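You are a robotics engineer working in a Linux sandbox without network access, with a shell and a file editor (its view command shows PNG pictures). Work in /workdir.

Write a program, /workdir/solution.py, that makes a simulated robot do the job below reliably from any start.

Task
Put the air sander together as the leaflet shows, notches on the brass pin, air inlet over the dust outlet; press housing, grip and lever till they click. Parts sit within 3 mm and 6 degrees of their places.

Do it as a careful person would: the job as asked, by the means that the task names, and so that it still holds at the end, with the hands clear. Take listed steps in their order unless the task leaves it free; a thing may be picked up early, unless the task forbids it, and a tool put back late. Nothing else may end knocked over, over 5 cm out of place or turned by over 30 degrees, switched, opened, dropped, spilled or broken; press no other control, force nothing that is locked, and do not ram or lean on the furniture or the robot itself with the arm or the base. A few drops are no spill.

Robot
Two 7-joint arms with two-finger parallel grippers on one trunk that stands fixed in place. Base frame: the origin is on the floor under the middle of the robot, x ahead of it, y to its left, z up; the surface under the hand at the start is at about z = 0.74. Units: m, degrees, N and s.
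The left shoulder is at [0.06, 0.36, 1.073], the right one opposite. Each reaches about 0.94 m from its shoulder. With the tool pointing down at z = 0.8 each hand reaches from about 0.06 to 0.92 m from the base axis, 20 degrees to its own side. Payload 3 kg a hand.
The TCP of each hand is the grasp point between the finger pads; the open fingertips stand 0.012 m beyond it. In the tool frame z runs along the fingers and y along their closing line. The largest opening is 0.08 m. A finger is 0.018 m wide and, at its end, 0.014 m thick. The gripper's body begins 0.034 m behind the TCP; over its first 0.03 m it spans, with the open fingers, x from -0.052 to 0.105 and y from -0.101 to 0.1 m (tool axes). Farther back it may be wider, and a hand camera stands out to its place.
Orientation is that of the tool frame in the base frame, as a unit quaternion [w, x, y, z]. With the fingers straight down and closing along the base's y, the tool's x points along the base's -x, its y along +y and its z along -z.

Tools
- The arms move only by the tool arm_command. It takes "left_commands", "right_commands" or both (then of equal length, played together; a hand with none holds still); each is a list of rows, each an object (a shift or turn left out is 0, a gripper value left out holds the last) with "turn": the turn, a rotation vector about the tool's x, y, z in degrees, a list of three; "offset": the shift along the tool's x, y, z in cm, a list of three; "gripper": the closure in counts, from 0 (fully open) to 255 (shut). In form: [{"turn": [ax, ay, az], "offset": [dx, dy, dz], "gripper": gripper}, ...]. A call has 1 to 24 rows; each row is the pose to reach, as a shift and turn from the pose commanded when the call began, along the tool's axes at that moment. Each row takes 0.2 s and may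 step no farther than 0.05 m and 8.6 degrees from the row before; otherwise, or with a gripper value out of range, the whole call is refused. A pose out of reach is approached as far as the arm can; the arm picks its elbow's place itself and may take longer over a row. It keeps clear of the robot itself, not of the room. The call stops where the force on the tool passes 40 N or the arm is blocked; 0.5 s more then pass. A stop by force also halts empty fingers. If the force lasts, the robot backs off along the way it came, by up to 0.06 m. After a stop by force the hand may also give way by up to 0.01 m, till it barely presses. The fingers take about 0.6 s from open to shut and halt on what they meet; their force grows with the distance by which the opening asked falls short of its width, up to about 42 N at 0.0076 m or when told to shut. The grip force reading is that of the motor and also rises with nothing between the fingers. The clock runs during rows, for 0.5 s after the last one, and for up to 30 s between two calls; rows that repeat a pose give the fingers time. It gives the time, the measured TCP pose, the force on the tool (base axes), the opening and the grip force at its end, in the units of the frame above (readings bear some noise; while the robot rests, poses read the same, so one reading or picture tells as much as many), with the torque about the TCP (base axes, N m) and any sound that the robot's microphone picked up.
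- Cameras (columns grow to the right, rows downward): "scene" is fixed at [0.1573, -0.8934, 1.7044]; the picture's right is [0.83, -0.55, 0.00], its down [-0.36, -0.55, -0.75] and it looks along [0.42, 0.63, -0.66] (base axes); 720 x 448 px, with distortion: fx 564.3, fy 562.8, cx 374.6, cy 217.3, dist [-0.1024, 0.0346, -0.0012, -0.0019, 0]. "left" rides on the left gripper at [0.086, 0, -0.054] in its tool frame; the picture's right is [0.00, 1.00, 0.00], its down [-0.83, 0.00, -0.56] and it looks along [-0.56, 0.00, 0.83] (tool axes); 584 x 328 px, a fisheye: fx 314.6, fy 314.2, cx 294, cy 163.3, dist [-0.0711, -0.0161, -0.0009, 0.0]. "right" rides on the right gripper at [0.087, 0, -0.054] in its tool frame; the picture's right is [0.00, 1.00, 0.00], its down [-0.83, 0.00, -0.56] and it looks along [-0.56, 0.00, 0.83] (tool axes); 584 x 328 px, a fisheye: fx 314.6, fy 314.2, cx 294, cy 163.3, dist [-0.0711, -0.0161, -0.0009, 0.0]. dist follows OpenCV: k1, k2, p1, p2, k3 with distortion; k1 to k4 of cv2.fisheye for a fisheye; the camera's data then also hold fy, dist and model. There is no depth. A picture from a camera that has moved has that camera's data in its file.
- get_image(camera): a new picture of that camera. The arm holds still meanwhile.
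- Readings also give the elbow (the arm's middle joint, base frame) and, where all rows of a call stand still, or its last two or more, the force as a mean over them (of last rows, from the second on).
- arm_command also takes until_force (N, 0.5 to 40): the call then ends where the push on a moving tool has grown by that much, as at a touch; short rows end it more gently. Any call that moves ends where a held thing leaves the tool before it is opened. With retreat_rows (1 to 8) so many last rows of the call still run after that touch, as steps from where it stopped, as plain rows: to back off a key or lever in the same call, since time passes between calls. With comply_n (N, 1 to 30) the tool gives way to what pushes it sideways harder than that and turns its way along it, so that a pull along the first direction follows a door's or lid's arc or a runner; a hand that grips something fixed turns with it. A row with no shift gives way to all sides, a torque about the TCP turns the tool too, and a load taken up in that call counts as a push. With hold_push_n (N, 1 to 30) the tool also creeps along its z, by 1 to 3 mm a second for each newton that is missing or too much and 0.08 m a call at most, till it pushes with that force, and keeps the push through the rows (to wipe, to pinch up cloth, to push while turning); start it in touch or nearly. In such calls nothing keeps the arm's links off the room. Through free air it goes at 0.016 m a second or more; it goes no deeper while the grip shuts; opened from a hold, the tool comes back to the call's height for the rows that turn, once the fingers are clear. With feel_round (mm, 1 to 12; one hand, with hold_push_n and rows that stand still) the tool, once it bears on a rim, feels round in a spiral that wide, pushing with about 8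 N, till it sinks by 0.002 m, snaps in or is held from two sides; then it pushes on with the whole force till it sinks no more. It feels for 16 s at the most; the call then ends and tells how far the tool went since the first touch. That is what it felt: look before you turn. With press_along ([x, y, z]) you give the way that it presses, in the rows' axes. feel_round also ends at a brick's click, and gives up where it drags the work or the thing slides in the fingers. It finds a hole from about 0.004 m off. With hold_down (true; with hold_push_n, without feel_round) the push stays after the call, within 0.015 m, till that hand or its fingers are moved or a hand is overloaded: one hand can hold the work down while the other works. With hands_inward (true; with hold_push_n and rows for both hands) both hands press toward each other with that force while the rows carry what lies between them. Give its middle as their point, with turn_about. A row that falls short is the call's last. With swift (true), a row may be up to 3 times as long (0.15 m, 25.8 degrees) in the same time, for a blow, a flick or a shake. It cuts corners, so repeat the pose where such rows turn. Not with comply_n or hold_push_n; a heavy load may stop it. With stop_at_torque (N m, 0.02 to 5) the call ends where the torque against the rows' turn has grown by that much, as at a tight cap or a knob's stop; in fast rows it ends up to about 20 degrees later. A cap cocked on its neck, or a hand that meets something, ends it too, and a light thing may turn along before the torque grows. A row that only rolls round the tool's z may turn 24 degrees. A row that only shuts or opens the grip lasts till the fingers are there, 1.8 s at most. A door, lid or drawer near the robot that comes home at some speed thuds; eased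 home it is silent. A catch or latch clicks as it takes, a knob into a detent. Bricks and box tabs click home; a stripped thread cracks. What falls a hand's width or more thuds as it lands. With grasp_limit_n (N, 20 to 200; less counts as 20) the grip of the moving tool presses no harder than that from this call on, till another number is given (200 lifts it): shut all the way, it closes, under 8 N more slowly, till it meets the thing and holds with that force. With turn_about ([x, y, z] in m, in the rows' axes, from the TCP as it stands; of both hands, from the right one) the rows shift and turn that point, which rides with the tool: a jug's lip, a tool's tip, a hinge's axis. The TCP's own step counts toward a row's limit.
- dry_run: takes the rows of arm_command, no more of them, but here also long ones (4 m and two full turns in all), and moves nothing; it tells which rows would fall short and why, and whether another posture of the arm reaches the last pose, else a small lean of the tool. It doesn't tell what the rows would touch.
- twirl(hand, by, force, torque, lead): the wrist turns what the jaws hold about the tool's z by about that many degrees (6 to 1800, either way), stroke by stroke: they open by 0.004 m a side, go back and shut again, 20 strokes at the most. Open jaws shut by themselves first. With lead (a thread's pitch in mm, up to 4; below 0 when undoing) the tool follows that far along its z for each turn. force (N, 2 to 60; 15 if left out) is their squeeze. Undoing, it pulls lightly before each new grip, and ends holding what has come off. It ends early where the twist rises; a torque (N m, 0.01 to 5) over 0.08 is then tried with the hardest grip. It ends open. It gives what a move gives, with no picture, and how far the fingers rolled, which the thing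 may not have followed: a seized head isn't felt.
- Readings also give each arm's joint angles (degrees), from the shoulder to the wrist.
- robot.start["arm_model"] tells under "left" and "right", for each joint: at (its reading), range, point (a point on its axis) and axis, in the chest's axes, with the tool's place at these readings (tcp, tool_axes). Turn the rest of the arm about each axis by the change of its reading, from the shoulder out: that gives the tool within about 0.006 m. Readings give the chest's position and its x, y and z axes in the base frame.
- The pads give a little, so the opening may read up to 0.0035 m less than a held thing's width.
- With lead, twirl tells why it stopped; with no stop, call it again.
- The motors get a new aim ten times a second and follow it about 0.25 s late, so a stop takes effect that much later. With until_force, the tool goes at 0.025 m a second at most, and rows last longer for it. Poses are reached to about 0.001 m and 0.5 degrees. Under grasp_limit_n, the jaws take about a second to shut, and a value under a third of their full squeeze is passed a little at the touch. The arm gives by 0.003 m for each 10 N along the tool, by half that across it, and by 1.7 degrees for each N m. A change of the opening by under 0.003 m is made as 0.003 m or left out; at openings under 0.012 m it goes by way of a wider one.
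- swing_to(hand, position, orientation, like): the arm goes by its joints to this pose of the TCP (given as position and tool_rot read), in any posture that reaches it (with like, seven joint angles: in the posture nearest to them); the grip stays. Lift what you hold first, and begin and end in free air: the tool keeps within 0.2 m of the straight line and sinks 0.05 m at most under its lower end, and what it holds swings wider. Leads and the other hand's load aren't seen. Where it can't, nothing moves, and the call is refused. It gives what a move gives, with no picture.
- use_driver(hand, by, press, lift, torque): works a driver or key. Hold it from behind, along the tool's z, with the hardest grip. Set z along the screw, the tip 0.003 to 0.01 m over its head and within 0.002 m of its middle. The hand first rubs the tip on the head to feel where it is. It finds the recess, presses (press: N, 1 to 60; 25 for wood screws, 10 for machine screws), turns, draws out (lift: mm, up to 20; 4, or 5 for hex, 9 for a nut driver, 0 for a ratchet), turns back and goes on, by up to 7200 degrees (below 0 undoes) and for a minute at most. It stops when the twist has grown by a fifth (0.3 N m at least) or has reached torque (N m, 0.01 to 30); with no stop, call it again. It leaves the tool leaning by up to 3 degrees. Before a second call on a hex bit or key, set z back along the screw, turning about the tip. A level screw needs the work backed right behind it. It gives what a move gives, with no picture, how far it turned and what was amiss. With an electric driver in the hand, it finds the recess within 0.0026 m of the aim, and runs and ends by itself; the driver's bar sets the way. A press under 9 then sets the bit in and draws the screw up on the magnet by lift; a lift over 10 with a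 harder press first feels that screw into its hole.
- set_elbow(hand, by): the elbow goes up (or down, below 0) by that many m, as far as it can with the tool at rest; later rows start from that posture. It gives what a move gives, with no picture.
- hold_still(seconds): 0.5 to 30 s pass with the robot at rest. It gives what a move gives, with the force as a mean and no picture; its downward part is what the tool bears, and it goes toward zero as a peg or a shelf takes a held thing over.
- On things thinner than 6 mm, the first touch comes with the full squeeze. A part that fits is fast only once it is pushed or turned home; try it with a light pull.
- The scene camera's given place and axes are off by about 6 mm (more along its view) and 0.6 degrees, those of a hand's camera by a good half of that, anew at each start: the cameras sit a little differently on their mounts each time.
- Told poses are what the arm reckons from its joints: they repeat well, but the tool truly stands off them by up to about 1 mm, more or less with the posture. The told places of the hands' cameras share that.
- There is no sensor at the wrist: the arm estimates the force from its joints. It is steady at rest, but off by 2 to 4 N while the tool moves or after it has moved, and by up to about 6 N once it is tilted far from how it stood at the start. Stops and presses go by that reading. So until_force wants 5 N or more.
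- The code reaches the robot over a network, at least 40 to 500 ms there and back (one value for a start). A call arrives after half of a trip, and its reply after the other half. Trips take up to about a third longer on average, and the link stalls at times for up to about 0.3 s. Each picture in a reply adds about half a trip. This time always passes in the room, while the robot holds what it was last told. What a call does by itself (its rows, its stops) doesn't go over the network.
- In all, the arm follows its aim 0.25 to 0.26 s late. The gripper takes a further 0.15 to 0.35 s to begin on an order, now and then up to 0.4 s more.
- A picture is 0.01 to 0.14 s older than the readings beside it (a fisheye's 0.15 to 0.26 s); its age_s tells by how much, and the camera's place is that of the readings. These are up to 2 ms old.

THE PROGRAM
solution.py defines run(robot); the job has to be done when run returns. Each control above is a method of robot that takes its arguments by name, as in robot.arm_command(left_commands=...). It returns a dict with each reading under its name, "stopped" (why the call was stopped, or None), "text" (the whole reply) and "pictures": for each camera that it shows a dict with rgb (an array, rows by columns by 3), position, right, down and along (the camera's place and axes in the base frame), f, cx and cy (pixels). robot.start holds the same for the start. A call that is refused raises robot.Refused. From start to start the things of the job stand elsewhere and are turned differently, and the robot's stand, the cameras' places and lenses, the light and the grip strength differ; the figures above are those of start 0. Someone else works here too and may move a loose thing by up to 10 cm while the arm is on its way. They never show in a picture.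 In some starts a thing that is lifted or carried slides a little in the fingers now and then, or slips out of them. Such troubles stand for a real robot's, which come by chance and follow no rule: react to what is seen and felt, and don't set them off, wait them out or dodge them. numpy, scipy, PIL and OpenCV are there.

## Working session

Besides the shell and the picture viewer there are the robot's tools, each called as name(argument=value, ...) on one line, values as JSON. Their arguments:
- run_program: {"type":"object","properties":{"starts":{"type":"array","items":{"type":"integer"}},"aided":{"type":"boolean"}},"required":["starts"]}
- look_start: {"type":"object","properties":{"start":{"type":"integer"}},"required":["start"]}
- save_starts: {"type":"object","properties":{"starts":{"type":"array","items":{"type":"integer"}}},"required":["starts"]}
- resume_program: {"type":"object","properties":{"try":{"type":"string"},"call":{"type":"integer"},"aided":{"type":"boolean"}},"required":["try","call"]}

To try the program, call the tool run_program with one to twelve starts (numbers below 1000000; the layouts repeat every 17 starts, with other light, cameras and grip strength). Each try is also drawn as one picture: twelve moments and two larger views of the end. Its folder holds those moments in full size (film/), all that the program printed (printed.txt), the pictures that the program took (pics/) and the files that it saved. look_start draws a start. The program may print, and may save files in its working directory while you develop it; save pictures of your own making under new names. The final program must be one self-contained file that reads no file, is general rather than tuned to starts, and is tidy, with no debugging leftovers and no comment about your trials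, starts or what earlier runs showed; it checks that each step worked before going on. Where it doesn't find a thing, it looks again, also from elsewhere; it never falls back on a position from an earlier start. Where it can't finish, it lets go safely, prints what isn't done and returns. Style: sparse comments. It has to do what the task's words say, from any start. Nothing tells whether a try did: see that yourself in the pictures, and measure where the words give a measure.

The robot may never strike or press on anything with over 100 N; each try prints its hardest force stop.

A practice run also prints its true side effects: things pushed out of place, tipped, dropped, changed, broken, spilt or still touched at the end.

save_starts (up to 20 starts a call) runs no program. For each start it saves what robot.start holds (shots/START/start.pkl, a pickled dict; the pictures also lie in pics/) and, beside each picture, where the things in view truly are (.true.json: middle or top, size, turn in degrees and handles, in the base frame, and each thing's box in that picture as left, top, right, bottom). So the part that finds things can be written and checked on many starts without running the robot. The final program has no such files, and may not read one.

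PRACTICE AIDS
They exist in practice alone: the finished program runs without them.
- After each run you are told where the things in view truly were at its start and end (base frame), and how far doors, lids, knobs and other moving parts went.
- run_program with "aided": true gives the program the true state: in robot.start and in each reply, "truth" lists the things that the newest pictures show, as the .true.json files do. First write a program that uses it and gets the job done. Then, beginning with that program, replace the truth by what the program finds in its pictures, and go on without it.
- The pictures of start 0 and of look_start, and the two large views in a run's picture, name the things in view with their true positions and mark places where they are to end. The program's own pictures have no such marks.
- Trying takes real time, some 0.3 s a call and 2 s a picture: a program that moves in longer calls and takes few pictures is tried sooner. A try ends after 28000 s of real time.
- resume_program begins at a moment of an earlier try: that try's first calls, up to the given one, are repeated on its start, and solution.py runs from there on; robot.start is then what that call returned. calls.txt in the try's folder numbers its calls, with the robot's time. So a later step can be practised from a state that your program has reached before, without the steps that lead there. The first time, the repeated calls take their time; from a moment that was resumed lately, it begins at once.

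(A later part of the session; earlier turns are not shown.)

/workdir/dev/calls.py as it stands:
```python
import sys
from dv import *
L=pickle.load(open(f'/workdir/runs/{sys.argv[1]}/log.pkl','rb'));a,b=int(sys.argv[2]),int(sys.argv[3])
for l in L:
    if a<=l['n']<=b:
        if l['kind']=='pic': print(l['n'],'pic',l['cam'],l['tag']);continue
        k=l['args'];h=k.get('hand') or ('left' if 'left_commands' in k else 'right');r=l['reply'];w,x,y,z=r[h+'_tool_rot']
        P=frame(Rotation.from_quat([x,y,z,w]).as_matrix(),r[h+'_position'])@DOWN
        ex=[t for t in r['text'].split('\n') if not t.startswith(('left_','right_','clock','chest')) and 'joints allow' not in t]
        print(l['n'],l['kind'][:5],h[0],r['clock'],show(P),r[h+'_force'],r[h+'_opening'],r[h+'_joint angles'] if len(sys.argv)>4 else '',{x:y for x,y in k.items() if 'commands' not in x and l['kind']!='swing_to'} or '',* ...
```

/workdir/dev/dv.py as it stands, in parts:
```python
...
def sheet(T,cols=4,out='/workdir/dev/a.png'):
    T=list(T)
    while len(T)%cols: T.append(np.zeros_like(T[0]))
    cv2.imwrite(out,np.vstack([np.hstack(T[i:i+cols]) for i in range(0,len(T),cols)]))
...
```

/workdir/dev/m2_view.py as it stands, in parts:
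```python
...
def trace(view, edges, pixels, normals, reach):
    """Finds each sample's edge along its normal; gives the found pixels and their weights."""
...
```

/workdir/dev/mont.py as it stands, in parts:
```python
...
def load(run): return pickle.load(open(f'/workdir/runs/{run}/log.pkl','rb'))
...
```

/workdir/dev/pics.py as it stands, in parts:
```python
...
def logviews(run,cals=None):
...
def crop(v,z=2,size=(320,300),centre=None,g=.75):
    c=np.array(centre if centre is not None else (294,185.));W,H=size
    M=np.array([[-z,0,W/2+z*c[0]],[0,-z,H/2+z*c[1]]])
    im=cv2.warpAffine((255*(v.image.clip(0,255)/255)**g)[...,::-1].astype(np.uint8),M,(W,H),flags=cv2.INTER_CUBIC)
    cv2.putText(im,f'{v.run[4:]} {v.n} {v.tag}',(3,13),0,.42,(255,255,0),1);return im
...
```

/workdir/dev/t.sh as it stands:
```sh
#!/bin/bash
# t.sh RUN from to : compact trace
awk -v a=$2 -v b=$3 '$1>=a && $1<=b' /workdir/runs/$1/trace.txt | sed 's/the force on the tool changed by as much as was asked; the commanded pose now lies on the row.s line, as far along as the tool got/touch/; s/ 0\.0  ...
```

```bash
cd /workdir/dev; cat > ev.sh <<'E'
#!/bin/bash
# ev.sh RUN from to [width]: events only
awk -v a=$2 -v b=$3 '$1>=a && $1<=b' /workdir/runs/$1/trace.txt | sed 's/the force on the tool changed by as much as was asked; the commanded pose now lies on the row.s line, as far along as the tool got/touch/; s/ 0\.0 0\.0\]/]/g; s/\.[0-9][0-9]* / /g; s/  */ /g' | grep "CHAOS\|locate\|> pick\|> put_aside\|> hand_over\|> survey\|> search\|X advance\|heard\|> draw\|> make_way\|= examine\|REFUSED\|= inspect -> False\|> press" | cut -c1-${4:-140}
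E
chmod +x ev.sh
cat > tr.py <<'E'
import pickle,sys
L=pickle.load(open(f'/workdir/runs/{sys.argv[1]}/log.pkl','rb'));a,b=int(sys.argv[3]),int(sys.argv[4]);seen=set()
for l in L:
    if l['kind']=='pic' and a<=l['n']<=b and l['truth']:
        for t in l['truth']:
            k=(tuple(t['centre']),t['yaw'])
            if sys.argv[2] in t['name'] and k not in seen: seen.add(k);print(l['n'],t['name'],*k)
E
echo == 8; ./ev.sh 020_start8 100 1330 | grep -v vane | head -120
```

```text
== 8
 120 = examine -> [627 39 780 | -72 -0 0.0]
 125 > pick rotor[582 -177 740 | 0.0] left Grip([0 0 24 | -80.0] 72)
 140 ! heard: thud
 141 CHAOS drop rotor [607 -57 940 | -80 0 0.1]
 141 X advance Dropped('the rotor has slipped out of the fingers')
 152 > search rotor [0 0 0.94]
 161 > pick rotor[606 -60 740 | 0.1] right Grip([0 0 24 | 70.0] 72)
 181 ! heard: thud, thud
 182 CHAOS drop rotor [623 19 940 | 69 0 0.1]
 182 X advance Dropped('the rotor has slipped out of the fingers')
 193 > search rotor [0 0 0.94]
 201 > pick rotor[500 -137 740 | -0.9] right Grip([0 0 24 | 80.0] 72)
 224 = examine -> [626 39 789 | -72 -0 -0.1]
 229 > pick cylinder[495 71 740 | 153.9] left Grip([0 0 24 | 30.0] 0)
 251 ! heard: thud
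 252 CHAOS drop cylinder [560 56 940 | -112 -0 0.0]
 252 X advance Dropped('the cylinder has slipped out of the fingers')
 263 > search cylinder [0 0 0.94]
 270 > pick cylinder[504 96 740 | -103.4] left Grip([0 0 24 | -10.0] 0)
 293 = examine -> [628 40 790 | -72 0 0.0]
 327 = examine -> [630 27 790 | -72.9]
 354 = examine -> [639 39 790 | -1.0]
 372 ! heard: thud
 396 = relocate -> True
 428 > put_aside left
 458 = relocate -> True
 485 = examine -> [616 32 790 | -145.2]
 508 ! heard: thud, thud
 532 = relocate -> True
 571 = examine -> [631 51 790 | 70.7]
 609 = examine -> [616 47 790 | 142.9]
 614 > pick plate[440 156 740 | -173.1] left Grip([0 0 15 | 40.0] 0)
 630 X advance Trouble('the fingers missed the plate')
 643 > pick plate[494 175 740 | -171.6] left Grip([0 0 15 | 20.0] 0)
 666 = examine -> [627 39 816 | -72 -0 0.0]
 676 > pick bearing[584 424 740 | 0.0] left Grip([0 0 14 | -40.0] 45)
 690 ! heard: thud
 691 CHAOS drop bearing [611 183 940 | -57 0 -0.2]
 691 X advance Dropped('the bearing has slipped out of the fingers')
 702 > search bearing [0 0 0.94]
 711 > pick bearing[610 194 740 | 0.0] left Grip([0 0 14 | -50.0] 45)
 738 = examine -> [627 40 831 | -72 1 0.3]
 738 > press bearing
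 747 > pick housing[411 -6 740 | 89.0] right Grip([0 0 48 | 40.0] 0)
 767 ! heard: thud
 768 CHAOS drop housing [565 26 940 | 13 0 -0.1]
 768 X advance Dropped('the housing has slipped out of the fingers')
 779 > search housing [0 0 0.94]
 791 > relocate housing[501 -1 765 | 0 0 90.0] (view787 view791)
 791 locate housing -> ([526 -21 768 | -65 15 89.8] 0.83)
 791 = relocate -> True
 791 > pick housing[526 -21 768 | -65 15 89.8] right Grip([-4 5 52 | 130 90 0.0] 0)
 800 > put_aside right
 816 > pick housing[415 -97 740 | 2.0] right Grip([0 0 48 | 160.0] 0)
 829 ! heard: thud
 830 CHAOS drop housing [435 -85 940 | 154.4]
 830 X advance Dropped('the housing has slipped out of the fingers')
 841 > search housing [ 0 -0 0.94]
 850 > pick housing[440 -79 740 | -7.0] right Grip([0 0 48 | 170.0] 0)
 873 = examine -> [626 39 780 | -71 -0 -0.1]
 873 > press housing
 877 ! stopped in row 17 (right hand): touch heard: snap
 887 > pick grip[570 303 740 | 0.0] left Grip([0 0 15 | -50.0] 45)
 902 CHAOS drop grip [616 87 940 | -72 0 -0.1]
 902 X advance Dropped('the grip has slipped out of the fingers')
 909 > search grip [0 0 0.94]
 916 > pick grip[602 146 740 | 0.0] left Grip([0 0 15 | -80.0] 90)
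 929 ! heard: thud
 930 CHAOS drop grip [617 81 940 | -69 0 0.0]
 930 X advance Dropped('the grip has slipped out of the fingers')
 937 > search grip [0 0 0.94]
 945 > pick grip[570 254 740 | 0.0] left Grip([0 0 15 | -50.0] 45)
 967 = examine -> [628 39 835 | -72 -0 -0.0]
 967 > press palm grip
 971 ! stopped in row 17 (left hand): touch heard: snap
 982 > pick lever[755 -374 742 | 20 -14 0.0] right Grip([-4 0 24 | 0.0] 0)
 997 ! heard: thud
 998 CHAOS drop lever [715 -125 940 | -40 -2 4.3]
 998 X advance Dropped('the lever has slipped out of the fingers')
1007 > search lever [ 0 -0 0.94]
1017 > relocate lever[644 -121 742 | -89 -14 0.0] (view1013 view1017)
1017 locate lever -> ([636 -118 748 | -85 -1 -62.9] 0.86)
1017 = relocate -> True
1017 > make_way lever[636 -118 747 | -85 -1 -62.9] lever
1017 X advance Trouble('the lever cannot be reached')
1025 > relocate lever[636 -118 747 | -85 -1 -62.9] (view1021 view1025)
1025 locate lever -> ([636 -118 747 | -85 -1 -61.9] 0.82)
1025 = relocate -> True
1025 > make_way lever[636 -118 747 | -85 -1 -61.9] lever
1025 > survey 
1051 X advance Trouble('the lever cannot be reached')
1060 > relocate lever[644 -121 742 | -104 -14 0.0] (view1056 view1060)
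1060 locate lever -> ([650 -118 736 | -83.0] 0.33)
1060 = relocate -> False
1060 > search lever [ 0 -0 0.75]
1064 = inspect -> False
1071 > relocate lever[681 -102 749 | 0 0 90.0] (view1067 view1071)
1071 locate lever -> ([637 -118 747 | -84 -0 -64.5] 0.93)
1071 = relocate -> True
1071 > make_way lever[637 -118 747 | -84 -0 -64.5] lever
1071 X advance Trouble('the lever cannot be reached')
1079 > relocate lever[637 -118 747 | -84 -0 -64.5] (view1075 view1079)
1079 locate lever -> ([650 -119 736 | -82.7] 0.32)
1079 = relocate -> False
1089 > relocate lever[637 -118 747 | -84 -0 -64.5] (view1079 view1089)
1089 locate lever -> ([641 -64 767 | 95 0 180.0] 0.28)
1089 = relocate -> False
1089 > search lever [ 0 -0 0.75]
1093 = inspect -> False
1100 > relocate lever[645 -119 742 | -92 -14 -0.0] (view1096 view1100)
1100 locate lever -> ([636 -118 747 | -85 -1 -61.8] 0.80)
1100 = relocate -> True
1100 > make_way lever[636 -118 747 | -85 -1 -61.8] lever
1100 X advance Trouble('the lever cannot be reached')
1108 > relocate lever[636 -118 747 | -85 -1 -61.8] (view1104 view1108)
1108 locate lever -> ([636 -118 747 | -85 -1 -61.9] 0.81)
1108 = relocate -> True
1108 > make_way lever[636 -118 747 | -85 -1 -61.9] lever
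1108 > survey 
1135 X advance Trouble('the lever cannot be reached')
```

```bash
cd /workdir/dev; echo == 7; ./ev.sh 020_start7 780 1100 | grep -v "= relocate\|> relocate" | head -40; echo == 12;  ./ev.sh 020_start12 560 700 | grep -v "= relocate\|> relocate" | head -20; echo == 13; ./ev.sh 020_start13 100 480 | grep -v "= relocate" | head -50
```

```text
== 7
 792 = examine -> [517 -7 780 | 4 0 0.3]
 792 > press housing
 796 ! stopped in row 16 (left hand): touch heard: snap
 803 > pick grip[587 392 740 | 0.0] left Grip([0 0 15 | -40.0] 0)
 816 ! stopped (left hand): the held thing left the tool; the commanded pose is now the measured one heard: thud
 816 X advance Dropped('the grip has slipped out of the fingers')
 826 > search grip [0 0 0.94]
 833 > pick grip[573 303 740 | 0.0] left Grip([0 0 15 | -40.0] 0)
 857 = examine -> [517 -7 834 | 4 0 -0.0]
 857 > press palm grip
 860 ! stopped in row 12 (left hand): touch heard: snap
 865 > make_way lever[662 -5 742 | -113 -14 0.0] lever
 865 > pick lever[662 -5 742 | -113 -14 0.0] left Grip([-24 0 24 | 0.0] 0)
 878 > put_aside left
 890 > pick lever[681 188 742 | 0 -14 0.0] left Grip([-4 0 24 | 0.0] 0)
 904 ! heard: thud
 905 CHAOS drop lever [625 153 940 | 1 -10 -0.2]
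 905 X advance Dropped('the lever has slipped out of the fingers')
 914 > search lever [0 0 0.94]
 921 > pick lever[632 170 742 | 4 -14 0.0] left Grip([-4 0 24 | 180.0] 0)
 933 ! stopped in row 3 (left hand): the held thing left the tool; the commanded pose is now the measured one heard: thud
 933 X advance Dropped('the lever has slipped out of the fingers')
 944 > search lever [0 0 0.93]
 951 > pick lever[613 169 742 | 6 -14 0.0] left Grip([-4 0 24 | 180.0] 0)
 965 ! heard: thud
 966 CHAOS drop lever [563 -4 940 | -175 -0 -0.1]
 966 X advance Dropped('the lever has slipped out of the fingers')
 973 > search lever [ 0 -0. 0.94]
 979 > make_way lever[521 108 742 | 134 -14 0.0] lever
 979 X advance Trouble('the lever cannot be reached')
 981 > make_way lever[521 108 742 | 134 -14 0.0] lever
 981 > survey 
1012 X advance Trouble('the lever cannot be reached')
1016 > make_way lever[521 108 742 | 134 -14 0.0] lever
1016 X advance Trouble('the lever cannot be reached')
1018 > make_way lever[521 108 742 | 134 -14 -0.0] lever
1018 > survey 
1048 X advance Trouble('the lever cannot be reached')
1052 > make_way lever[521 107 742 | 134 -14 0.0] lever
1052 X advance Trouble('the lever cannot be reached')
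== 12
 564 locate housing -> ([631 -162 754 | 25 27 -19.7] 0.73)
 564 > make_way housing[631 -162 755 | 25 27 -19.7] housing
 564 X advance Trouble('the housing cannot be reached')
 572 locate housing -> ([631 -162 754 | 25 27 -19.7] 0.68)
 583 locate housing -> ([628 -161 755 | 25 30 -17.3] 0.79)
 583 > make_way housing[628 -161 756 | 25 30 -17.3] housing
 583 > survey 
 610 X advance Trouble('the housing cannot be reached')
 619 locate housing -> ([630 -162 754 | 25 28 -19.4] 0.73)
 619 > make_way housing[630 -162 755 | 25 28 -19.4] housing
 619 X advance Trouble('the housing cannot be reached')
 627 locate housing -> ([631 -163 754 | 24 27 -20.4] 0.64)
 638 locate housing -> ([629 -161 755 | 24 30 -18.1] 0.79)
 638 > make_way housing[629 -161 756 | 24 30 -18.1] housing
 638 > survey 
 664 X advance Trouble('the housing cannot be reached')
 673 locate housing -> ([630 -162 754 | 25 27 -19.7] 0.71)
 673 > make_way housing[630 -162 755 | 25 27 -19.7] housing
 673 X advance Trouble('the housing cannot be reached')
 681 locate housing -> ([630 -163 754 | 25 27 -20.1] 0.65)
== 13
 106 ! heard: thud
 107 CHAOS drop plate [465 66 940 | 41 0 0.0]
 107 X advance Dropped('the plate has slipped out of the fingers')
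 118 > search plate [0 0 0.94]
 126 > pick plate[411 -2 740 | 151.4] right Grip([0 0 15 | -150.0] 0)
 153 = examine -> [592 -29 780 | -175 0 -0.1]
 158 > pick rotor[594 -225 740 | 45.6] right Grip([0 0 24 | 0.0] -144)
 174 CHAOS drop rotor [592 -29 940 | 40 0 -0.1]
 174 X advance Dropped('the rotor has slipped out of the fingers')
 185 > search rotor [ 0 -0 0.94]
 198 > relocate rotor[799 -152 755 | 0 0 90.0] (view194 view198)
 198 locate rotor -> ([804 -160 755 | 117.8] 0.28)
 203 > relocate rotor[799 -152 755 | 0 0 90.0] (view198 view203)
 203 locate rotor -> ([806 -158 758 | 18.0] 0.26)
 203 > search rotor [ 0 -0 0.76]
 208 = inspect -> False
 224 > relocate rotor[780 76 755 | 0 0 90.0] (view212 view224)
 224 locate rotor -> ([790 81 781 | -83 0 90.0] 0.15)
 224 > search rotor [0 0 0.76]
 228 = inspect -> False
 233 > search rotor [0 0 0.76]
 237 = inspect -> False
 240 > search rotor [0 0 0.76]
 244 = inspect -> False
 247 > search rotor [0 0 0.76]
 251 = inspect -> False
 254 > search rotor [0 0 0.76]
 258 = inspect -> False
 261 > search rotor [0 0 0.76]
 263 = inspect -> False
 266 > search rotor [0 0 0.76]
 270 = inspect -> False
 273 > search rotor [0 0 0.76]
 275 = inspect -> False
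 278 > search rotor [0 0 0.76]
 286 = inspect -> False
 293 > relocate rotor[774 231 755 | 0 0 90.0] (view289 view293)
 293 locate rotor -> ([774 227 758 | 153.4] 0.21)
 298 > relocate rotor[774 231 755 | 0 0 90.0] (view293 view298)
 298 locate rotor -> ([776 199 800 | -73 6 152.3] 0.30)
 298 > search rotor [0 0 0.76]
 302 = inspect -> False
 310 > relocate rotor[776 110 755 | 0 0 90.0] (view306 view310)
 310 locate rotor -> ([770 108 783 | 63 0 90.0] 0.11)
 322 > relocate rotor[776 110 755 | 0 0 90.0] (view310 view322)
 322 locate rotor -> ([757 99 803 | -162 0 90.0] 0.16)
 322 > search rotor [0 0 0.76]
 326 = inspect -> False
 326 X advance Missing('no rotor can be found')
 351 > relocate rotor[770 241 755 | 0 0 90.0] (view347 view351)
```

```bash
cd /workdir/dev; echo == 9; ./ev.sh 020_start9 640 1120 | grep -v "= relocate\|> relocate" | head -70; python3 tr.py 020_start9 housing 640 1200 | head -30
```

```text
== 9
 645 locate housing -> ([539 -324 767 | 158 14 89.7] 0.83)
 645 > pick housing[539 -324 768 | 158 14 89.7] right Grip([-1 5 13 | -75 -80 -0.0] 0)
 654 > put_aside right
 671 locate housing -> ([414 -422 768 | 146 15 90.3] 0.88)
 671 > pick housing[414 -422 769 | 146 15 90.3] right Grip([-4 5 53 | -50 -80 -0.0] 0)
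 681 > put_aside right
 699 locate housing -> ([410 -429 769 | 123 15 90.9] 0.84)
 699 > pick housing[410 -429 769 | 123 15 90.9] right Grip([-4 5 53 | -50 -80 -0.0] 0)
 708 > put_aside right
 727 locate housing -> ([411 -428 769 | 123 15 91.2] 0.84)
 727 > pick housing[411 -428 769 | 123 15 91.2] right Grip([-4 5 53 | -50 -80 -0.0] 0)
 736 > put_aside right
 755 locate housing -> ([411 -429 770 | 124 15 92.1] 0.87)
 755 > pick housing[411 -429 770 | 124 15 92.1] right Grip([-4 5 53 | -50 -80 -0.0] 0)
 764 > put_aside right
 782 locate housing -> ([409 -423 769 | 118 15 90.7] 0.89)
 782 > pick housing[409 -423 769 | 118 15 90.7] right Grip([-4 5 53 | -50 -80 -0.0] 0)
 791 > put_aside right
 809 locate housing -> ([411 -429 769 | 123 15 90.6] 0.82)
 809 > pick housing[411 -429 769 | 123 15 90.6] right Grip([-4 5 53 | -50 -80 -0.0] 0)
 818 > put_aside right
 836 locate housing -> ([412 -429 769 | 124 15 90.9] 0.84)
 836 > pick housing[412 -429 769 | 124 15 90.9] right Grip([-4 5 53 | -50 -80 -0.0] 0)
 845 > put_aside right
 863 locate housing -> ([411 -429 769 | 123 15 90.6] 0.87)
 863 > pick housing[411 -429 769 | 123 15 90.6] right Grip([-4 5 53 | -50 -80 -0.0] 0)
 873 > put_aside right
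 891 locate housing -> ([421 -425 768 | 128 15 90.1] 0.87)
 891 > pick housing[421 -425 769 | 128 15 90.1] right Grip([-4 5 53 | -50 -80 -0.0] 0)
 901 > put_aside right
 919 locate housing -> ([411 -429 769 | 124 15 91.1] 0.84)
 919 > pick housing[411 -429 769 | 124 15 91.1] right Grip([-4 5 53 | -50 -80 -0.0] 0)
 928 > put_aside right
 946 locate housing -> ([411 -428 769 | 123 15 90.6] 0.86)
 946 > pick housing[411 -428 769 | 123 15 90.6] right Grip([-4 5 53 | -50 -80 -0.0] 0)
 955 > put_aside right
 973 locate housing -> ([410 -429 769 | 123 15 90.5] 0.87)
 973 > pick housing[410 -429 769 | 123 15 90.5] right Grip([-4 5 53 | -50 -80 -0.0] 0)
 983 > put_aside right
1001 locate housing -> ([411 -428 770 | 123 15 91.6] 0.86)
1001 > pick housing[411 -428 770 | 123 15 91.6] right Grip([-4 5 53 | -50 -80 -0.0] 0)
1010 > put_aside right
1014 X advance Dropped('the housing has slipped out of the fingers')
1027 > search housing [ 0 -0 0.94]
1041 locate housing -> ([379 -602 768 | -68 14 -90.1] 0.85)
1041 > pick housing[379 -602 768 | -68 14 -90.1] right Grip([-4 -5 53 | 50 -80 0.0] 0)
1050 > put_aside right
1068 locate housing -> ([425 -463 767 | -31 15 -90.1] 0.88)
1068 > pick housing[425 -463 768 | -31 15 -90.1] right Grip([-4 -5 53 | 50 -80 0.0] 0)
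1078 > put_aside right
1083 X advance Dropped('the housing has slipped out of the fingers')
1096 > search housing [ 0 -0 0.94]
1102 REFUSED swing_to it found no way there; nothing moved
1104 X advance Trouble('the right arm fell short')
1104 REFUSED swing_to it found no way there; nothing moved
1106 X advance Trouble('the right arm fell short')
1106 REFUSED swing_to it found no way there; nothing moved
1108 X advance Trouble('the right arm fell short')
641 sander housing (0.527, -0.282, 0.761) 158.0
667 sander housing (0.41, -0.378, 0.761) 147.0
695 sander housing (0.424, -0.387, 0.761) 124.0
723 sander housing (0.425, -0.386, 0.761) 124.0
751 sander housing (0.425, -0.387, 0.761) 125.0
778 sander housing (0.427, -0.382, 0.761) 119.0
805 sander housing (0.425, -0.387, 0.761) 124.0
887 sander housing (0.432, -0.382, 0.761) 129.0
915 sander housing (0.424, -0.386, 0.761) 125.0
1019 sander housing (0.421, -0.615, 0.761) -68.0
1064 sander housing (0.466, -0.448, 0.761) -31.0
1088 sander housing (0.226, -0.475, 0.773) -158.0
```

```bash
cd /workdir/dev; python3 tr.py 020_start13 rotor 170 480 | head; python3 - <<'E'
from pics import *
out=[]
for run,ns in (('020_start7',(979,981)),('020_start12',(560,564,583)),('020_start8',(1013,)),('020_start13',(185,189,347))):
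    V=logviews(run)
    for n in ns:
        n=min(V,key=lambda k:abs(k-n));out.append(crop(V[n],.9,(533,296),(294,164)))
sheet(out,3)
E
```

```text
177 slotted rotor (0.41, -0.247, 0.757) -156.0
177 rotor vane (0.706, -0.143, 0.759) -99.0
177 rotor vane (0.699, -0.182, 0.759) -99.0
177 rotor vane (0.693, -0.222, 0.759) -99.0
177 rotor vane (0.687, -0.261, 0.759) -99.0
177 rotor vane (0.68, -0.301, 0.759) -99.0
```

View /workdir/dev/a.png

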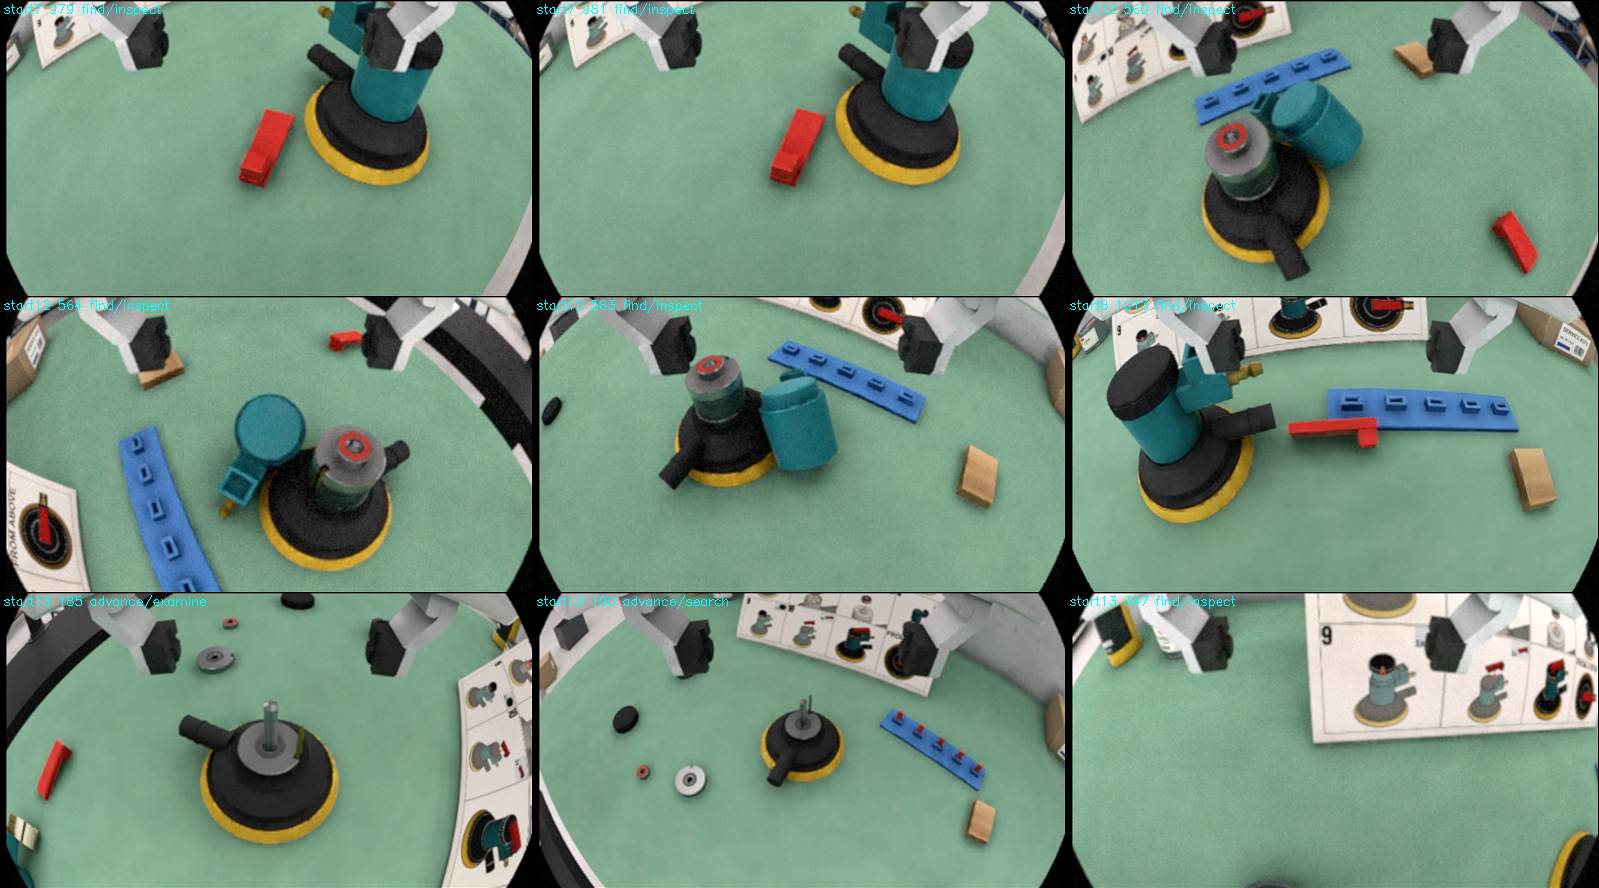

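```bash
cd /workdir/dev; for s in 11 15 16 7; do echo == $s; ./ev.sh 020_start$s 100 $([ $s = 7 ] && echo 780 || echo 1400) 120 | grep -v "= relocate\|> relocate\|= examine -> \[\|heard: thud$\|> press\|snap\|> search" | awk '/CHAOS|Dropped|Trouble|locate|hand_over|put_aside|survey|make_way|False|REFUSED|stopped/{print; p=1; next} p&&/pick/{print; p=0}' | sed 's/X advance//; s/has slipped out of the fingers//' | grep -v "CHAOS\|left the tool"; done
```

```text
== 11
 296  Dropped('the vane ')
 319 locate vane -> ([640 -36 741 | -142 0 90.0] 0.91)
 319 > pick vane[640 -36 741 | -142 0 90.0] right Grip([0 10 0 | -90 -90 0.0] 0)
 330 > hand_over right vane 4
 371 > pick vane[820 -162 746 | 107.3] right Grip([-3 1 29 | 0 0 -4.0] 180)
 400  Trouble('the vane has slid in the fingers')
 400 > put_aside right
 429 locate vane -> ([415 190 740 | -91.2] 1.00)
 429 > pick vane[415 190 740 | -91.2] right Grip([3 -0 29 | 180.0] 180)
 443  Dropped('the vane ')
 466 locate vane -> ([467 38 740 | -113 0 90.0] 0.95)
 466 > pick vane[467 38 741 | -113 0 90.0] left Grip([-0 10 25 | 90 90 0.0] 0)
 481 > hand_over left vane 5
 521 > pick plate[817 286 740 | 90.9] left Grip([0 0 15 | -170.0] 0)
 596  Dropped('the housing ')
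 619 locate housing -> ([390 -118 805 | 77 0 180.0] 0.70)
 623 locate housing -> ([390 -118 805 | 78 0 180.0] 0.70)
 623 > pick housing[390 -118 808 | 78 0 180.0] right Grip([-2 -0 6 | 15 30 180.0] 0)
 638 > put_aside right
 653 > pick housing[410 -189 740 | -71.1] right Grip([0 0 48 | 150.0] 0)
 751  Dropped('the lever ')
 769 > pick lever[796 -222 742 | 35 -14 0.0] right Grip([-4 0 24 | 0.0] 0)
== 15
 103  Dropped('the plate ')
 122 > make_way plate[632 -46 740 | -113.7] lower end plate
 127 > pick housing[620 -199 740 | 114.7] right Grip([0 0 48 | -40.0] 0)
 138 > put_aside right
 154 > pick plate[722 219 740 | 157.0] left Grip([0 0 15 | 40.0] 0)
 227  Dropped('the cylinder ')
 247 > pick cylinder[653 225 740 | -175.4] left Grip([0 0 24 | 30.0] 0)
 275  Trouble('the cylinder does not go on')
 275 > put_aside left
 300 > pick cylinder[482 101 740 | -67.2] left Grip([0 0 24 | 0.0] 0)
 314  Dropped('the cylinder ')
 333 > pick cylinder[503 93 740 | -70.4] left Grip([0 0 24 | 0.0] 0)
 467  Dropped('the vane ')
 489 locate vane -> ([749 -57 739 | 60.1] 0.90)
 489 > make_way vane[749 -57 740 | 60.1] vane 4
 489 > pick vane[749 -57 740 | 60.1] right Grip([0 -4 29 | 90.0] 0)
 498 > put_aside right
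 514 locate vane -> ([672 -174 741 | -39 0 90.0] 0.90)
 514 > pick vane[672 -174 741 | -39 0 90.0] right Grip([-0 10 25 | 90 90 0.0] 0)
 523 > hand_over right vane 4
 563 > pick vane[838 -271 746 | 95.3] right Grip([3 0 29 | 0.0] 0)
 608  Dropped('the plate ')
 624 > pick plate[585 -126 740 | 0.3] right Grip([0 0 15 | 140.0] 0)
 637  Dropped('the plate ')
 658 > pick plate[585 -129 740 | -1.3] right Grip([0 0 15 | 140.0] 0)
 693 > make_way bearing[835 69 740 | 0.0] bearing
 693 > pick bearing[835 69 740 | 0.0] left Grip([0 0 16 | 180 20 0.0] 0)
 704 > put_aside left
 717 > pick bearing[656 236 740 | 135.0] left Grip([0 0 14 | 160.0] 225)
 729  Dropped('the bearing ')
 750 > pick bearing[657 235 740 | 0.0] left Grip([0 0 14 | -60.0] 90)
 764  Dropped('the bearing ')
 783 > pick bearing[664 190 740 | 0.0] left Grip([0 0 14 | -70.0] 90)
 797  Dropped('the bearing ')
 816 > pick bearing[673 146 740 | 0.0] left Grip([0 0 14 | -70.0] 90)
 935  Dropped('the lever ')
 956 locate lever -> ([649 -283 760 | -14 0 180.0] 0.95)
 956 > pick lever[649 -283 762 | -14 0 180.0] right Grip([-27 3 5 | -90 20 180.0] 0)
 965 > put_aside right
 985 locate lever -> ([586 -337 750 | -44 0 90.0] 0.89)
 985 > pick lever[586 -337 752 | -44 0 90.0] right Grip([-27 3 17 | 90 70 -0.0] 0)
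 994 > put_aside right
 995  Dropped('the lever ')
1019 locate lever -> ([538 -391 761 | -66 0 -180.0] 0.92)
1019 > pick lever[538 -391 762 | -66 0 -180.0] right Grip([-27 3 5 | -90 20 180.0] 0)
1028 > put_aside right
1048 locate lever -> ([538 -385 750 | -44 0 90.0] 0.94)
1048 > pick lever[538 -385 752 | -44 0 90.0] right Grip([-27 3 17 | 90 70 -0.0] 0)
1058 > put_aside right
1077 locate lever -> ([534 -376 761 | -36 0 180.0] 0.89)
1077 > pick lever[534 -376 762 | -36 0 180.0] right Grip([-27 3 5 | -90 20 180.0] 0)
1088 > put_aside right
1108 locate lever -> ([535 -359 751 | 2 0 90.0] 0.92)
1108 > pick lever[535 -359 752 | 2 0 90.0] right Grip([-27 3 17 | 90 70 -0.0] 0)
1117 > put_aside right
1123  Dropped('the lever ')
1148 locate lever -> ([516 -365 762 | 55 0 180.0] 0.91)
1148 > pick lever[516 -365 762 | 55 0 180.0] right Grip([-27 -3 5 | 90 20 -180.0] 0)
1157  Dropped('the lever ')
1183 locate lever -> ([510 -361 762 | 56 0 180.0] 0.86)
1183 > pick lever[510 -361 762 | 56 0 180.0] right Grip([-27 -3 5 | 90 20 -180.0] 0)
1192 > put_aside right
1212 locate lever -> ([466 -338 751 | 134 0 -90.0] 0.98)
1212 > pick lever[466 -338 752 | 134 0 -90.0] right Grip([-27 -3 17 | -90 70 0.0] 0)
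1221 > put_aside right
1237 > pick lever[433 -374 742 | 133 -14 0.0] right Grip([-4 0 24 | 180.0] 0)
== 16
 168  Dropped('the cylinder ')
 187 > pick cylinder[396 -77 740 | -167.2] left Grip([0 0 24 | 10.0] 0)
 295  Trouble('the vane has slid in the fingers')
 295 > put_aside right
 326 locate vane -> ([440 69 740 | -90.6] 1.00)
 326 > pick vane[440 69 740 | -90.6] right Grip([3 -0 29 | 180.0] 180)
 510  Trouble('the housing is not where it was')
 518 > pick housing[481 -303 740 | 161.8] right Grip([0 0 48 | -170.0] 0)
 530  Dropped('the housing ')
 550 > pick housing[519 -249 740 | -168.6] right Grip([0 0 48 | 180.0] 0)
 596  Dropped('the grip ')
 615 locate grip -> ([664 23 744 | -157.2] 1.00)
 615 > pick grip[663 23 744 | -157.2] left Grip([0 0 15 | 50.0] 315)
 637  Dropped('the grip ')
 662 locate grip -> ([867 -125 781 | -1 -3 -26.4] 0.71)
 662 > pick grip[867 -125 781 | -1 -3 -26.4] right Grip([0 0 17 | 30 -30 0.0] 0)
 667  Trouble('the grip is not where it was')
 676 locate grip -> ([887 -114 781 | 168 0 180.0] 0.40)
 684 = inspect -> False
 693 locate grip -> (None 0.00)
 697 locate grip -> (None 0.00)
 702 = inspect -> False
 710 locate grip -> ([871 -123 786 | 121 0 90.0] 0.41)
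 714 locate grip -> (None 0.00)
 719 = inspect -> False
 733 locate grip -> (None 0.00)
 737 locate grip -> (None 0.00)
 742 = inspect -> False
 756 locate grip -> (None 0.00)
 760 locate grip -> (None 0.00)
 765 = inspect -> False
 773 locate grip -> (None 0.00)
 777 locate grip -> (None 0.00)
 781 = inspect -> False
 789 locate grip -> (None 0.00)
 793 locate grip -> (None 0.00)
 798 = inspect -> False
 806 locate grip -> ([616 -72 864 | 179 0 180.0] 0.87)
 806 > pick grip[616 -72 864 | 179 0 180.0] right Grip([1 -1 5 | 150 30 180.0] 0)
 816 > put_aside right
 839 locate grip -> ([502 58 745 | 154.1] 1.00)
 839 > pick grip[502 58 745 | 154.1] right Grip([0 0 15 | -90.0] 270)
 848  Trouble('the fingers missed the grip')
 853 > pick grip[502 58 745 | 154.1] right Grip([0 0 15 | -40.0] 180)
 995  Dropped('the grip ')
1012 > pick grip[513 -71 740 | 0.0] right Grip([0 0 15 | -10.0] 180)
1042 > make_way lever[794 -119 742 | -77 -14 -0.0] lever
1042 > pick lever[794 -119 742 | -77 -14 -0.0] right Grip([-25 0 17 | 90 0 14.0] 0)
1052 > put_aside right
1066 > pick lever[488 116 742 | 44 -14 0.0] right Grip([-4 0 24 | 180.0] 0)
1081  Dropped('the lever ')
1102 locate lever -> ([506 44 750 | 71 3 -89.9] 1.00)
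1102 > pick lever[506 44 750 | 71 3 -89.9] right Grip([-27 -10 19 | -90 70 0.0] 0)
1111 > put_aside right
1126 > pick lever[413 50 742 | -139 -14 0.0] right Grip([-4 0 24 | 180.0] 0)
1139  Trouble('the right arm was stopped on its way')
1157 > pick lever[481 33 742 | -110 -14 0.0] right Grip([-4 0 24 | 180.0] 0)
== 7
 142  Dropped('the rotor ')
 162 > pick rotor[622 210 740 | 13.4] left Grip([0 0 24 | -40.0] 0)
 176  Dropped('the rotor ')
 195 > pick rotor[610 185 740 | 11.7] left Grip([0 0 24 | -40.0] 0)
 270  Dropped('the vane ')
 292 > pick vane[792 -155 746 | 98.4] right Grip([-3 0 29 | 0.0] 180)
 305  Dropped('the vane ')
 329 locate vane -> ([750 -139 741 | -9 0 90.0] 1.00)
 329 > pick vane[750 -139 741 | -9 0 90.0] right Grip([-1 10 24 | -0 70 -90.0] 0)
 339 > hand_over right vane 1
 364  Trouble('the vane has slid in the fingers')
 364 > put_aside left
 394 locate vane -> ([630 189 740 | 136.6] 0.99)
 394 > pick vane[630 189 740 | 136.6] left Grip([3 -0 29 | 180.0] 180)
 501  Dropped('the vane ')
 525 locate vane -> ([683 -123 741 | -57 0 90.0] 0.99)
 525 > pick vane[683 -123 741 | -57 0 90.0] left Grip([0 10 0 | -90 -90 0.0] 0)
 541 > hand_over left vane 4
 580 > pick vane[815 -314 746 | 98.2] right Grip([-3 0 29 | 0.0] 180)
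 593  Dropped('the vane ')
 619 locate vane -> ([748 -311 740 | -92 0 90.0] 0.89)
 619 > pick vane[748 -311 741 | -92 0 90.0] right Grip([0 10 0 | -90 -90 0.0] 0)
 628 > hand_over right vane 5
 665 > pick plate[522 114 740 | 75.8] left Grip([0 0 15 | -170.0] 0)
 669  Trouble('the plate is not where it was')
 678 > pick plate[588 144 740 | 73.0] left Grip([0 0 15 | -170.0] 0)
 721  Dropped('the bearing ')
 738 > pick bearing[592 53 740 | 0.0] left Grip([0 0 14 | -140.0] 45)
```

```bash
cd /workdir/dev; ./t.sh 020_start16 839 1000 130 | grep -v "base_edges" | head -90; python3 calls.py 020_start16 1134 1142 j | cut -c1-330; ./t.sh 020_start15 247 276 130
```

```text
 839 settle grip -> ([502.52 61.13 740.00 | 0.0] 0.48)
 839 > relocate grip[506.09 59.37 740.00 | 0.0] (view835 view839)
 839 locate grip -> ([502.80 58.41 745.07 | 154.1] 1.00)
 839 = relocate -> True
 839 settle grip -> ([502.61 58.31 745.07 | 154.1] 1.00)
 839 > pick grip[502.61 58.31 745.07 | 154.1] right Grip([0.00 0.00 15.00 | -90.0] 270)
 843 settle grip -> ([502.64 58.55 745.07 | 154.1] 0.99)
 846 = lower 2.50 7 [0. 0. 1.] -> 0.32
 847 ! stopped in row 2 (right hand): the held thing left the tool; the commanded pose is now the measured one
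 848 X pick Trouble('the fingers missed the grip')
 848 X advance Trouble('the fingers missed the grip')
 848 > advance palm grip
 848 > inspect grip[502.64 58.55 745.07 | 154.1]
 853 settle grip -> ([502.91 58.45 745.07 | 154.1] 1.00)
 853 > pick grip[502.91 58.45 745.07 | 154.1] right Grip([0.00 0.00 15.00 | -40.0] 180)
 857 settle grip -> ([503.18 58.47 745.07 | 154.1] 0.95)
 860 = lower 2.50 7 [0. 0. 1.] -> 0.32
 862 fit grip_edges view862 d [0.45 1.96 0.00 | 0.0] 0.42
 863 > insert right palm grip 180
 869 fit <lambda> view869 d [0.14 -0.00 0.05 | 0.2 -0.1 -0.0] 1.00
 869 fit housing_edges view869 d [-0.14 -0.22 0.00 | -0.0] 0.80
 869 = aim_point -> [611.83 -80.22 833.00 | 89.5]
 873 = lower 1.00 13 -> 1.92
 875 > advance palm grip
 875 > examine palm grip
 876 fit fitted_edges view876 d [0.37 -0.43 1.66 | 0.1 0.6 0.6] 0.63
 876 = examine -> [611.50 -80.60 848.66 | -90.5 0.6 0.6]
 876 > pick grip[611.50 -80.60 848.66 | -90.5 0.6 0.6] right Grip([0.00 0.00 15.00 | 160.0] 0)
 883 = lower 2.50 7 [-0.01 -0.01 1. ] -> -0.06
 885 fit grip_edges view885 d [-0.70 -0.21 0.00 | -0.0 0.0 -0.0] 0.26
 886 > insert right palm grip 0
 888 fit <lambda> view888 d [0.28 0.00 -0.57 | -0.0 0.0 -0.0] 1.00
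 888 fit housing_edges view888 d [0.12 0.08 0.00 | 0.2] 0.90
 888 = aim_point -> [611.95 -80.22 833.00 | -90.4]
 891 = lower 1.00 13 -> 1.28
 893 > advance palm grip
 893 > examine palm grip
 894 fit fitted_edges view894 d [0.72 0.21 1.22 | -0.1 1.4 -0.0] 0.55
 898 fit fitted_edges view898 d [-0.30 -0.36 2.03 | 0.1 0.1 1.6] 0.85
 898 = examine -> [612.96 -81.22 849.03 | -90.4 0.1 1.6]
 898 > pick grip[612.96 -81.22 849.03 | -90.4 0.1 1.6] right Grip([0.00 0.00 15.00 | 160.0] 0)
 904 = lower 2.50 7 [-0.03 -0. 1. ] -> 0.26
 906 fit grip_edges view906 d [0.24 1.09 0.00 | 0.0 0.0 -0.0] 0.32
 907 > insert right palm grip 0
 909 fit <lambda> view909 d [0.21 0.01 -0.09 | 0.0 -0.1 -0.0] 0.90
 909 fit housing_edges view909 d [-0.08 -0.05 0.00 | 0.1] 0.89
 909 = aim_point -> [611.95 -80.16 833.00 | -90.4]
 912 = lower 1.00 13 -> -0.26
 914 > advance palm grip
 914 > examine palm grip
 915 fit fitted_edges view915 d [0.47 -0.44 1.11 | -0.1 1.5 0.9] 0.49
 919 fit fitted_edges view919 d [0.20 -0.33 1.76 | 0.0 0.4 1.6] 0.76
 919 = examine -> [612.95 -80.47 848.76 | -90.4 0.4 1.6]
 919 > pick grip[612.95 -80.47 848.76 | -90.4 0.4 1.6] right Grip([0.00 0.00 15.00 | 160.0] 0)
 925 = lower 2.50 7 [-0.03 -0.01 1. ] -> 0.33
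 927 fit grip_edges view927 d [-0.18 0.69 0.00 | 0.0 0.0 -0.0] 0.26
 928 > insert right palm grip 0
 930 fit <lambda> view930 d [0.15 0.01 -0.05 | -0.0 0.0 -0.0] 0.95
 930 fit housing_edges view930 d [0.03 0.04 0.00 | -0.1] 0.89
 930 = aim_point -> [612.09 -80.22 833.00 | -90.4]
 933 = lower 1.00 13 -> 1.81
 935 > advance palm grip
 935 > examine palm grip
 936 fit fitted_edges view936 d [0.42 -0.55 1.57 | -0.1 0.3 0.6] 0.68
 936 = examine -> [612.67 -80.55 848.57 | -90.6 0.3 0.6]
 936 > pick grip[612.67 -80.55 848.57 | -90.6 0.3 0.6] right Grip([0.00 0.00 15.00 | 160.0] 0)
 941 = lower 2.50 7 [-0.01 -0. 1. ] -> 0.52
 943 fit grip_edges view943 d [-0.72 -0.41 0.00 | 0.0] 0.30
 944 > insert right palm grip 0
 946 fit <lambda> view946 d [0.18 0.01 -0.08 | -0.0 -0.0 -0.0] 0.91
 946 fit housing_edges view946 d [0.04 -0.02 0.00 | 0.1] 0.88
 946 = aim_point -> [612.11 -80.27 833.00 | -90.4]
 950 = lower 1.00 13 -> 1.38
 952 > advance palm grip
 952 > examine palm grip
 953 fit fitted_edges view953 d [0.44 -0.47 1.69 | -0.1 0.8 0.8] 0.55
 957 fit fitted_edges view957 d [-0.02 -0.35 1.64 | 0.0 0.3 1.0] 0.84
 957 = examine -> [612.03 -81.55 848.64 | -90.4 0.3 1.0]
 957 > pick grip[612.03 -81.55 848.64 | -90.4 0.3 1.0] right Grip([0.00 0.00 15.00 | 160.0] 0)
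 963 = lower 2.50 7 [-0.02 -0. 1. ] -> 0.25
 965 fit grip_edges view965 d [-0.92 0.50 -0.00 | -0.0] 0.24
 966 > insert right palm grip 0
 968 fit <lambda> view968 d [0.14 0.00 -0.04 | 0.0 -0.0 -0.0] 0.93
 968 fit housing_edges view968 d [-0.03 0.00 0.00 | 0.0] 0.85
 968 = aim_point -> [611.91 -80.24 833.00 | -90.4]
 972 = lower 1.00 13 -> 0.91
 974 > advance palm grip
 974 > examine palm grip
 975 fit fitted_edges view975 d [0.46 -0.29 1.77 | -0.1 0.1 0.6] 0.61
 979 fit fitted_edges view979 d [-0.37 -0.40 1.26 | -0.0 -0.2 2.0] 0.76
1134 arm_c r 2195.4 [420.80 56.30 764.50 | 40.3 14.0 -0.1] [1.7, -1.8, 1.6] 0.0206 [46.1, 36.2, 2.6, 114.1, 0.5, 43.6, 7.6] 
1135 pic right advance/pick
1136 arm_c r 2198.4 [428.20 62.60 803.30 | 40.3 14.0 -0.1] [1.9, -1.0, 0.1] 0.0206 [45.8, 32.5, 2.8, 113.0, 0.5, 48.4, 7.7] 
1137 arm_c r 2200.1 [435.70 69.20 842.40 | 40.3 14.0 -0.1] [1.2, -1.7, -1.1] 0.0206 [45.5, 29.4, 3.0, 111.1, 0.4, 53.4, 7.7] 
1138 arm_c r 2201.8 [435.60 69.00 940.50 | 40.3 14.0 -0.1] [2.3, -1.0, -0.8] 0.0206 [44.8, 20.0, 3.8, 109.4, 0.7, 64.6, 7.8] 
1139 swing r 2203.3 [467.50 36.10 940.00 | 48.3 11.7 1.9] [3.6, -1.9, 0.1] 0.0 [40.8, 18.6, 3.5, 111.7, -0.3, 61.6, -3.7]  heard: thud stopped (right hand): the held thing left the tool; the commanded pose is now the measured one
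1140 swing r 2204.7 [523.50 -42.80 945.50 | 24.9 6.1 -1.6] [1.4, -0.6, -1.7] 0.0 [36.8, 14.3, -2.3, 118.1, 0.0, 53.9, 9.5] 
1141 swing r 2206.1 [585.30 -130.10 952.50 | -0.0 -0.2 0.2] [1.0, 0.6, -1.1] 0.0 [23.8, 12.5, -0.2, 121.0, 0.2, 46.3, 23.4] 
1142 arm_c r 2208.0 [585.00 -129.60 952.70 | 0.2 -0.2 0.1] [0.4, 0.5, -0.2] 0.0799 [23.9, 12.5, -0.3, 121.0, 0.1, 46.3, 23.4] 
 247 settle cylinder -> ([653.71 225.82 740.00 | -175.4] 0.78)
 247 notch view247 -> ([653.71 225.82 740.00 | 48.6] 0.17)
 247 > pick cylinder[653.71 225.82 740.00 | -175.4] left Grip([0.00 0.00 24.00 | 30.0] 0)
 251 settle cylinder -> ([654.38 226.04 740.00 | -172.3] 0.80)
 254 = lower 2.50 7 [0. 0. 1.] -> -0.57
 256 fit cylinder_edges view256 d [0.06 0.79 0.00 | 0.3] 0.75
 257 > insert left cylinder 0
 263 fit <lambda> view263 d [0.05 0.02 -0.00 | 0.1 -0.2 -0.0] 0.75
 263 fit base_edges view263 d [0.14 0.25 0.00 | 0.1] 0.99
 263 = aim_point -> [698.50 16.67 790.00 | -92.5]
 266 = lower 1.50 13 -> 27.60
 269 fit <lambda> view269 d [-0.33 0.00 -0.53 | 0.0 -0.0 0.0] 0.04
 269 fit base_edges view269 d [-0.83 0.43 0.00 | 0.5] 1.00
 269 = aim_point -> [698.96 17.48 790.00 | -92.0]
 274 = lower 1.50 13 -> 36.00
 275 X insert Trouble('the cylinder does not go on')
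 275 X advance Trouble('the cylinder does not go on')
 275 > put_aside left
```

```bash
cd /workdir/dev; python3 - <<'E'
from pics import *
out=[]
for run,ns in (('020_start16',(611,615,619,802,806,835,839,843,865,875,1012,1016)),):
    V=logviews(run)
    for n in ns:
        n=min(V,key=lambda k:abs(k-n));out.append(crop(V[n],1.3,(400,330),(294,170),.5))
sheet(out,4)
E
```

```text
(no output)
```

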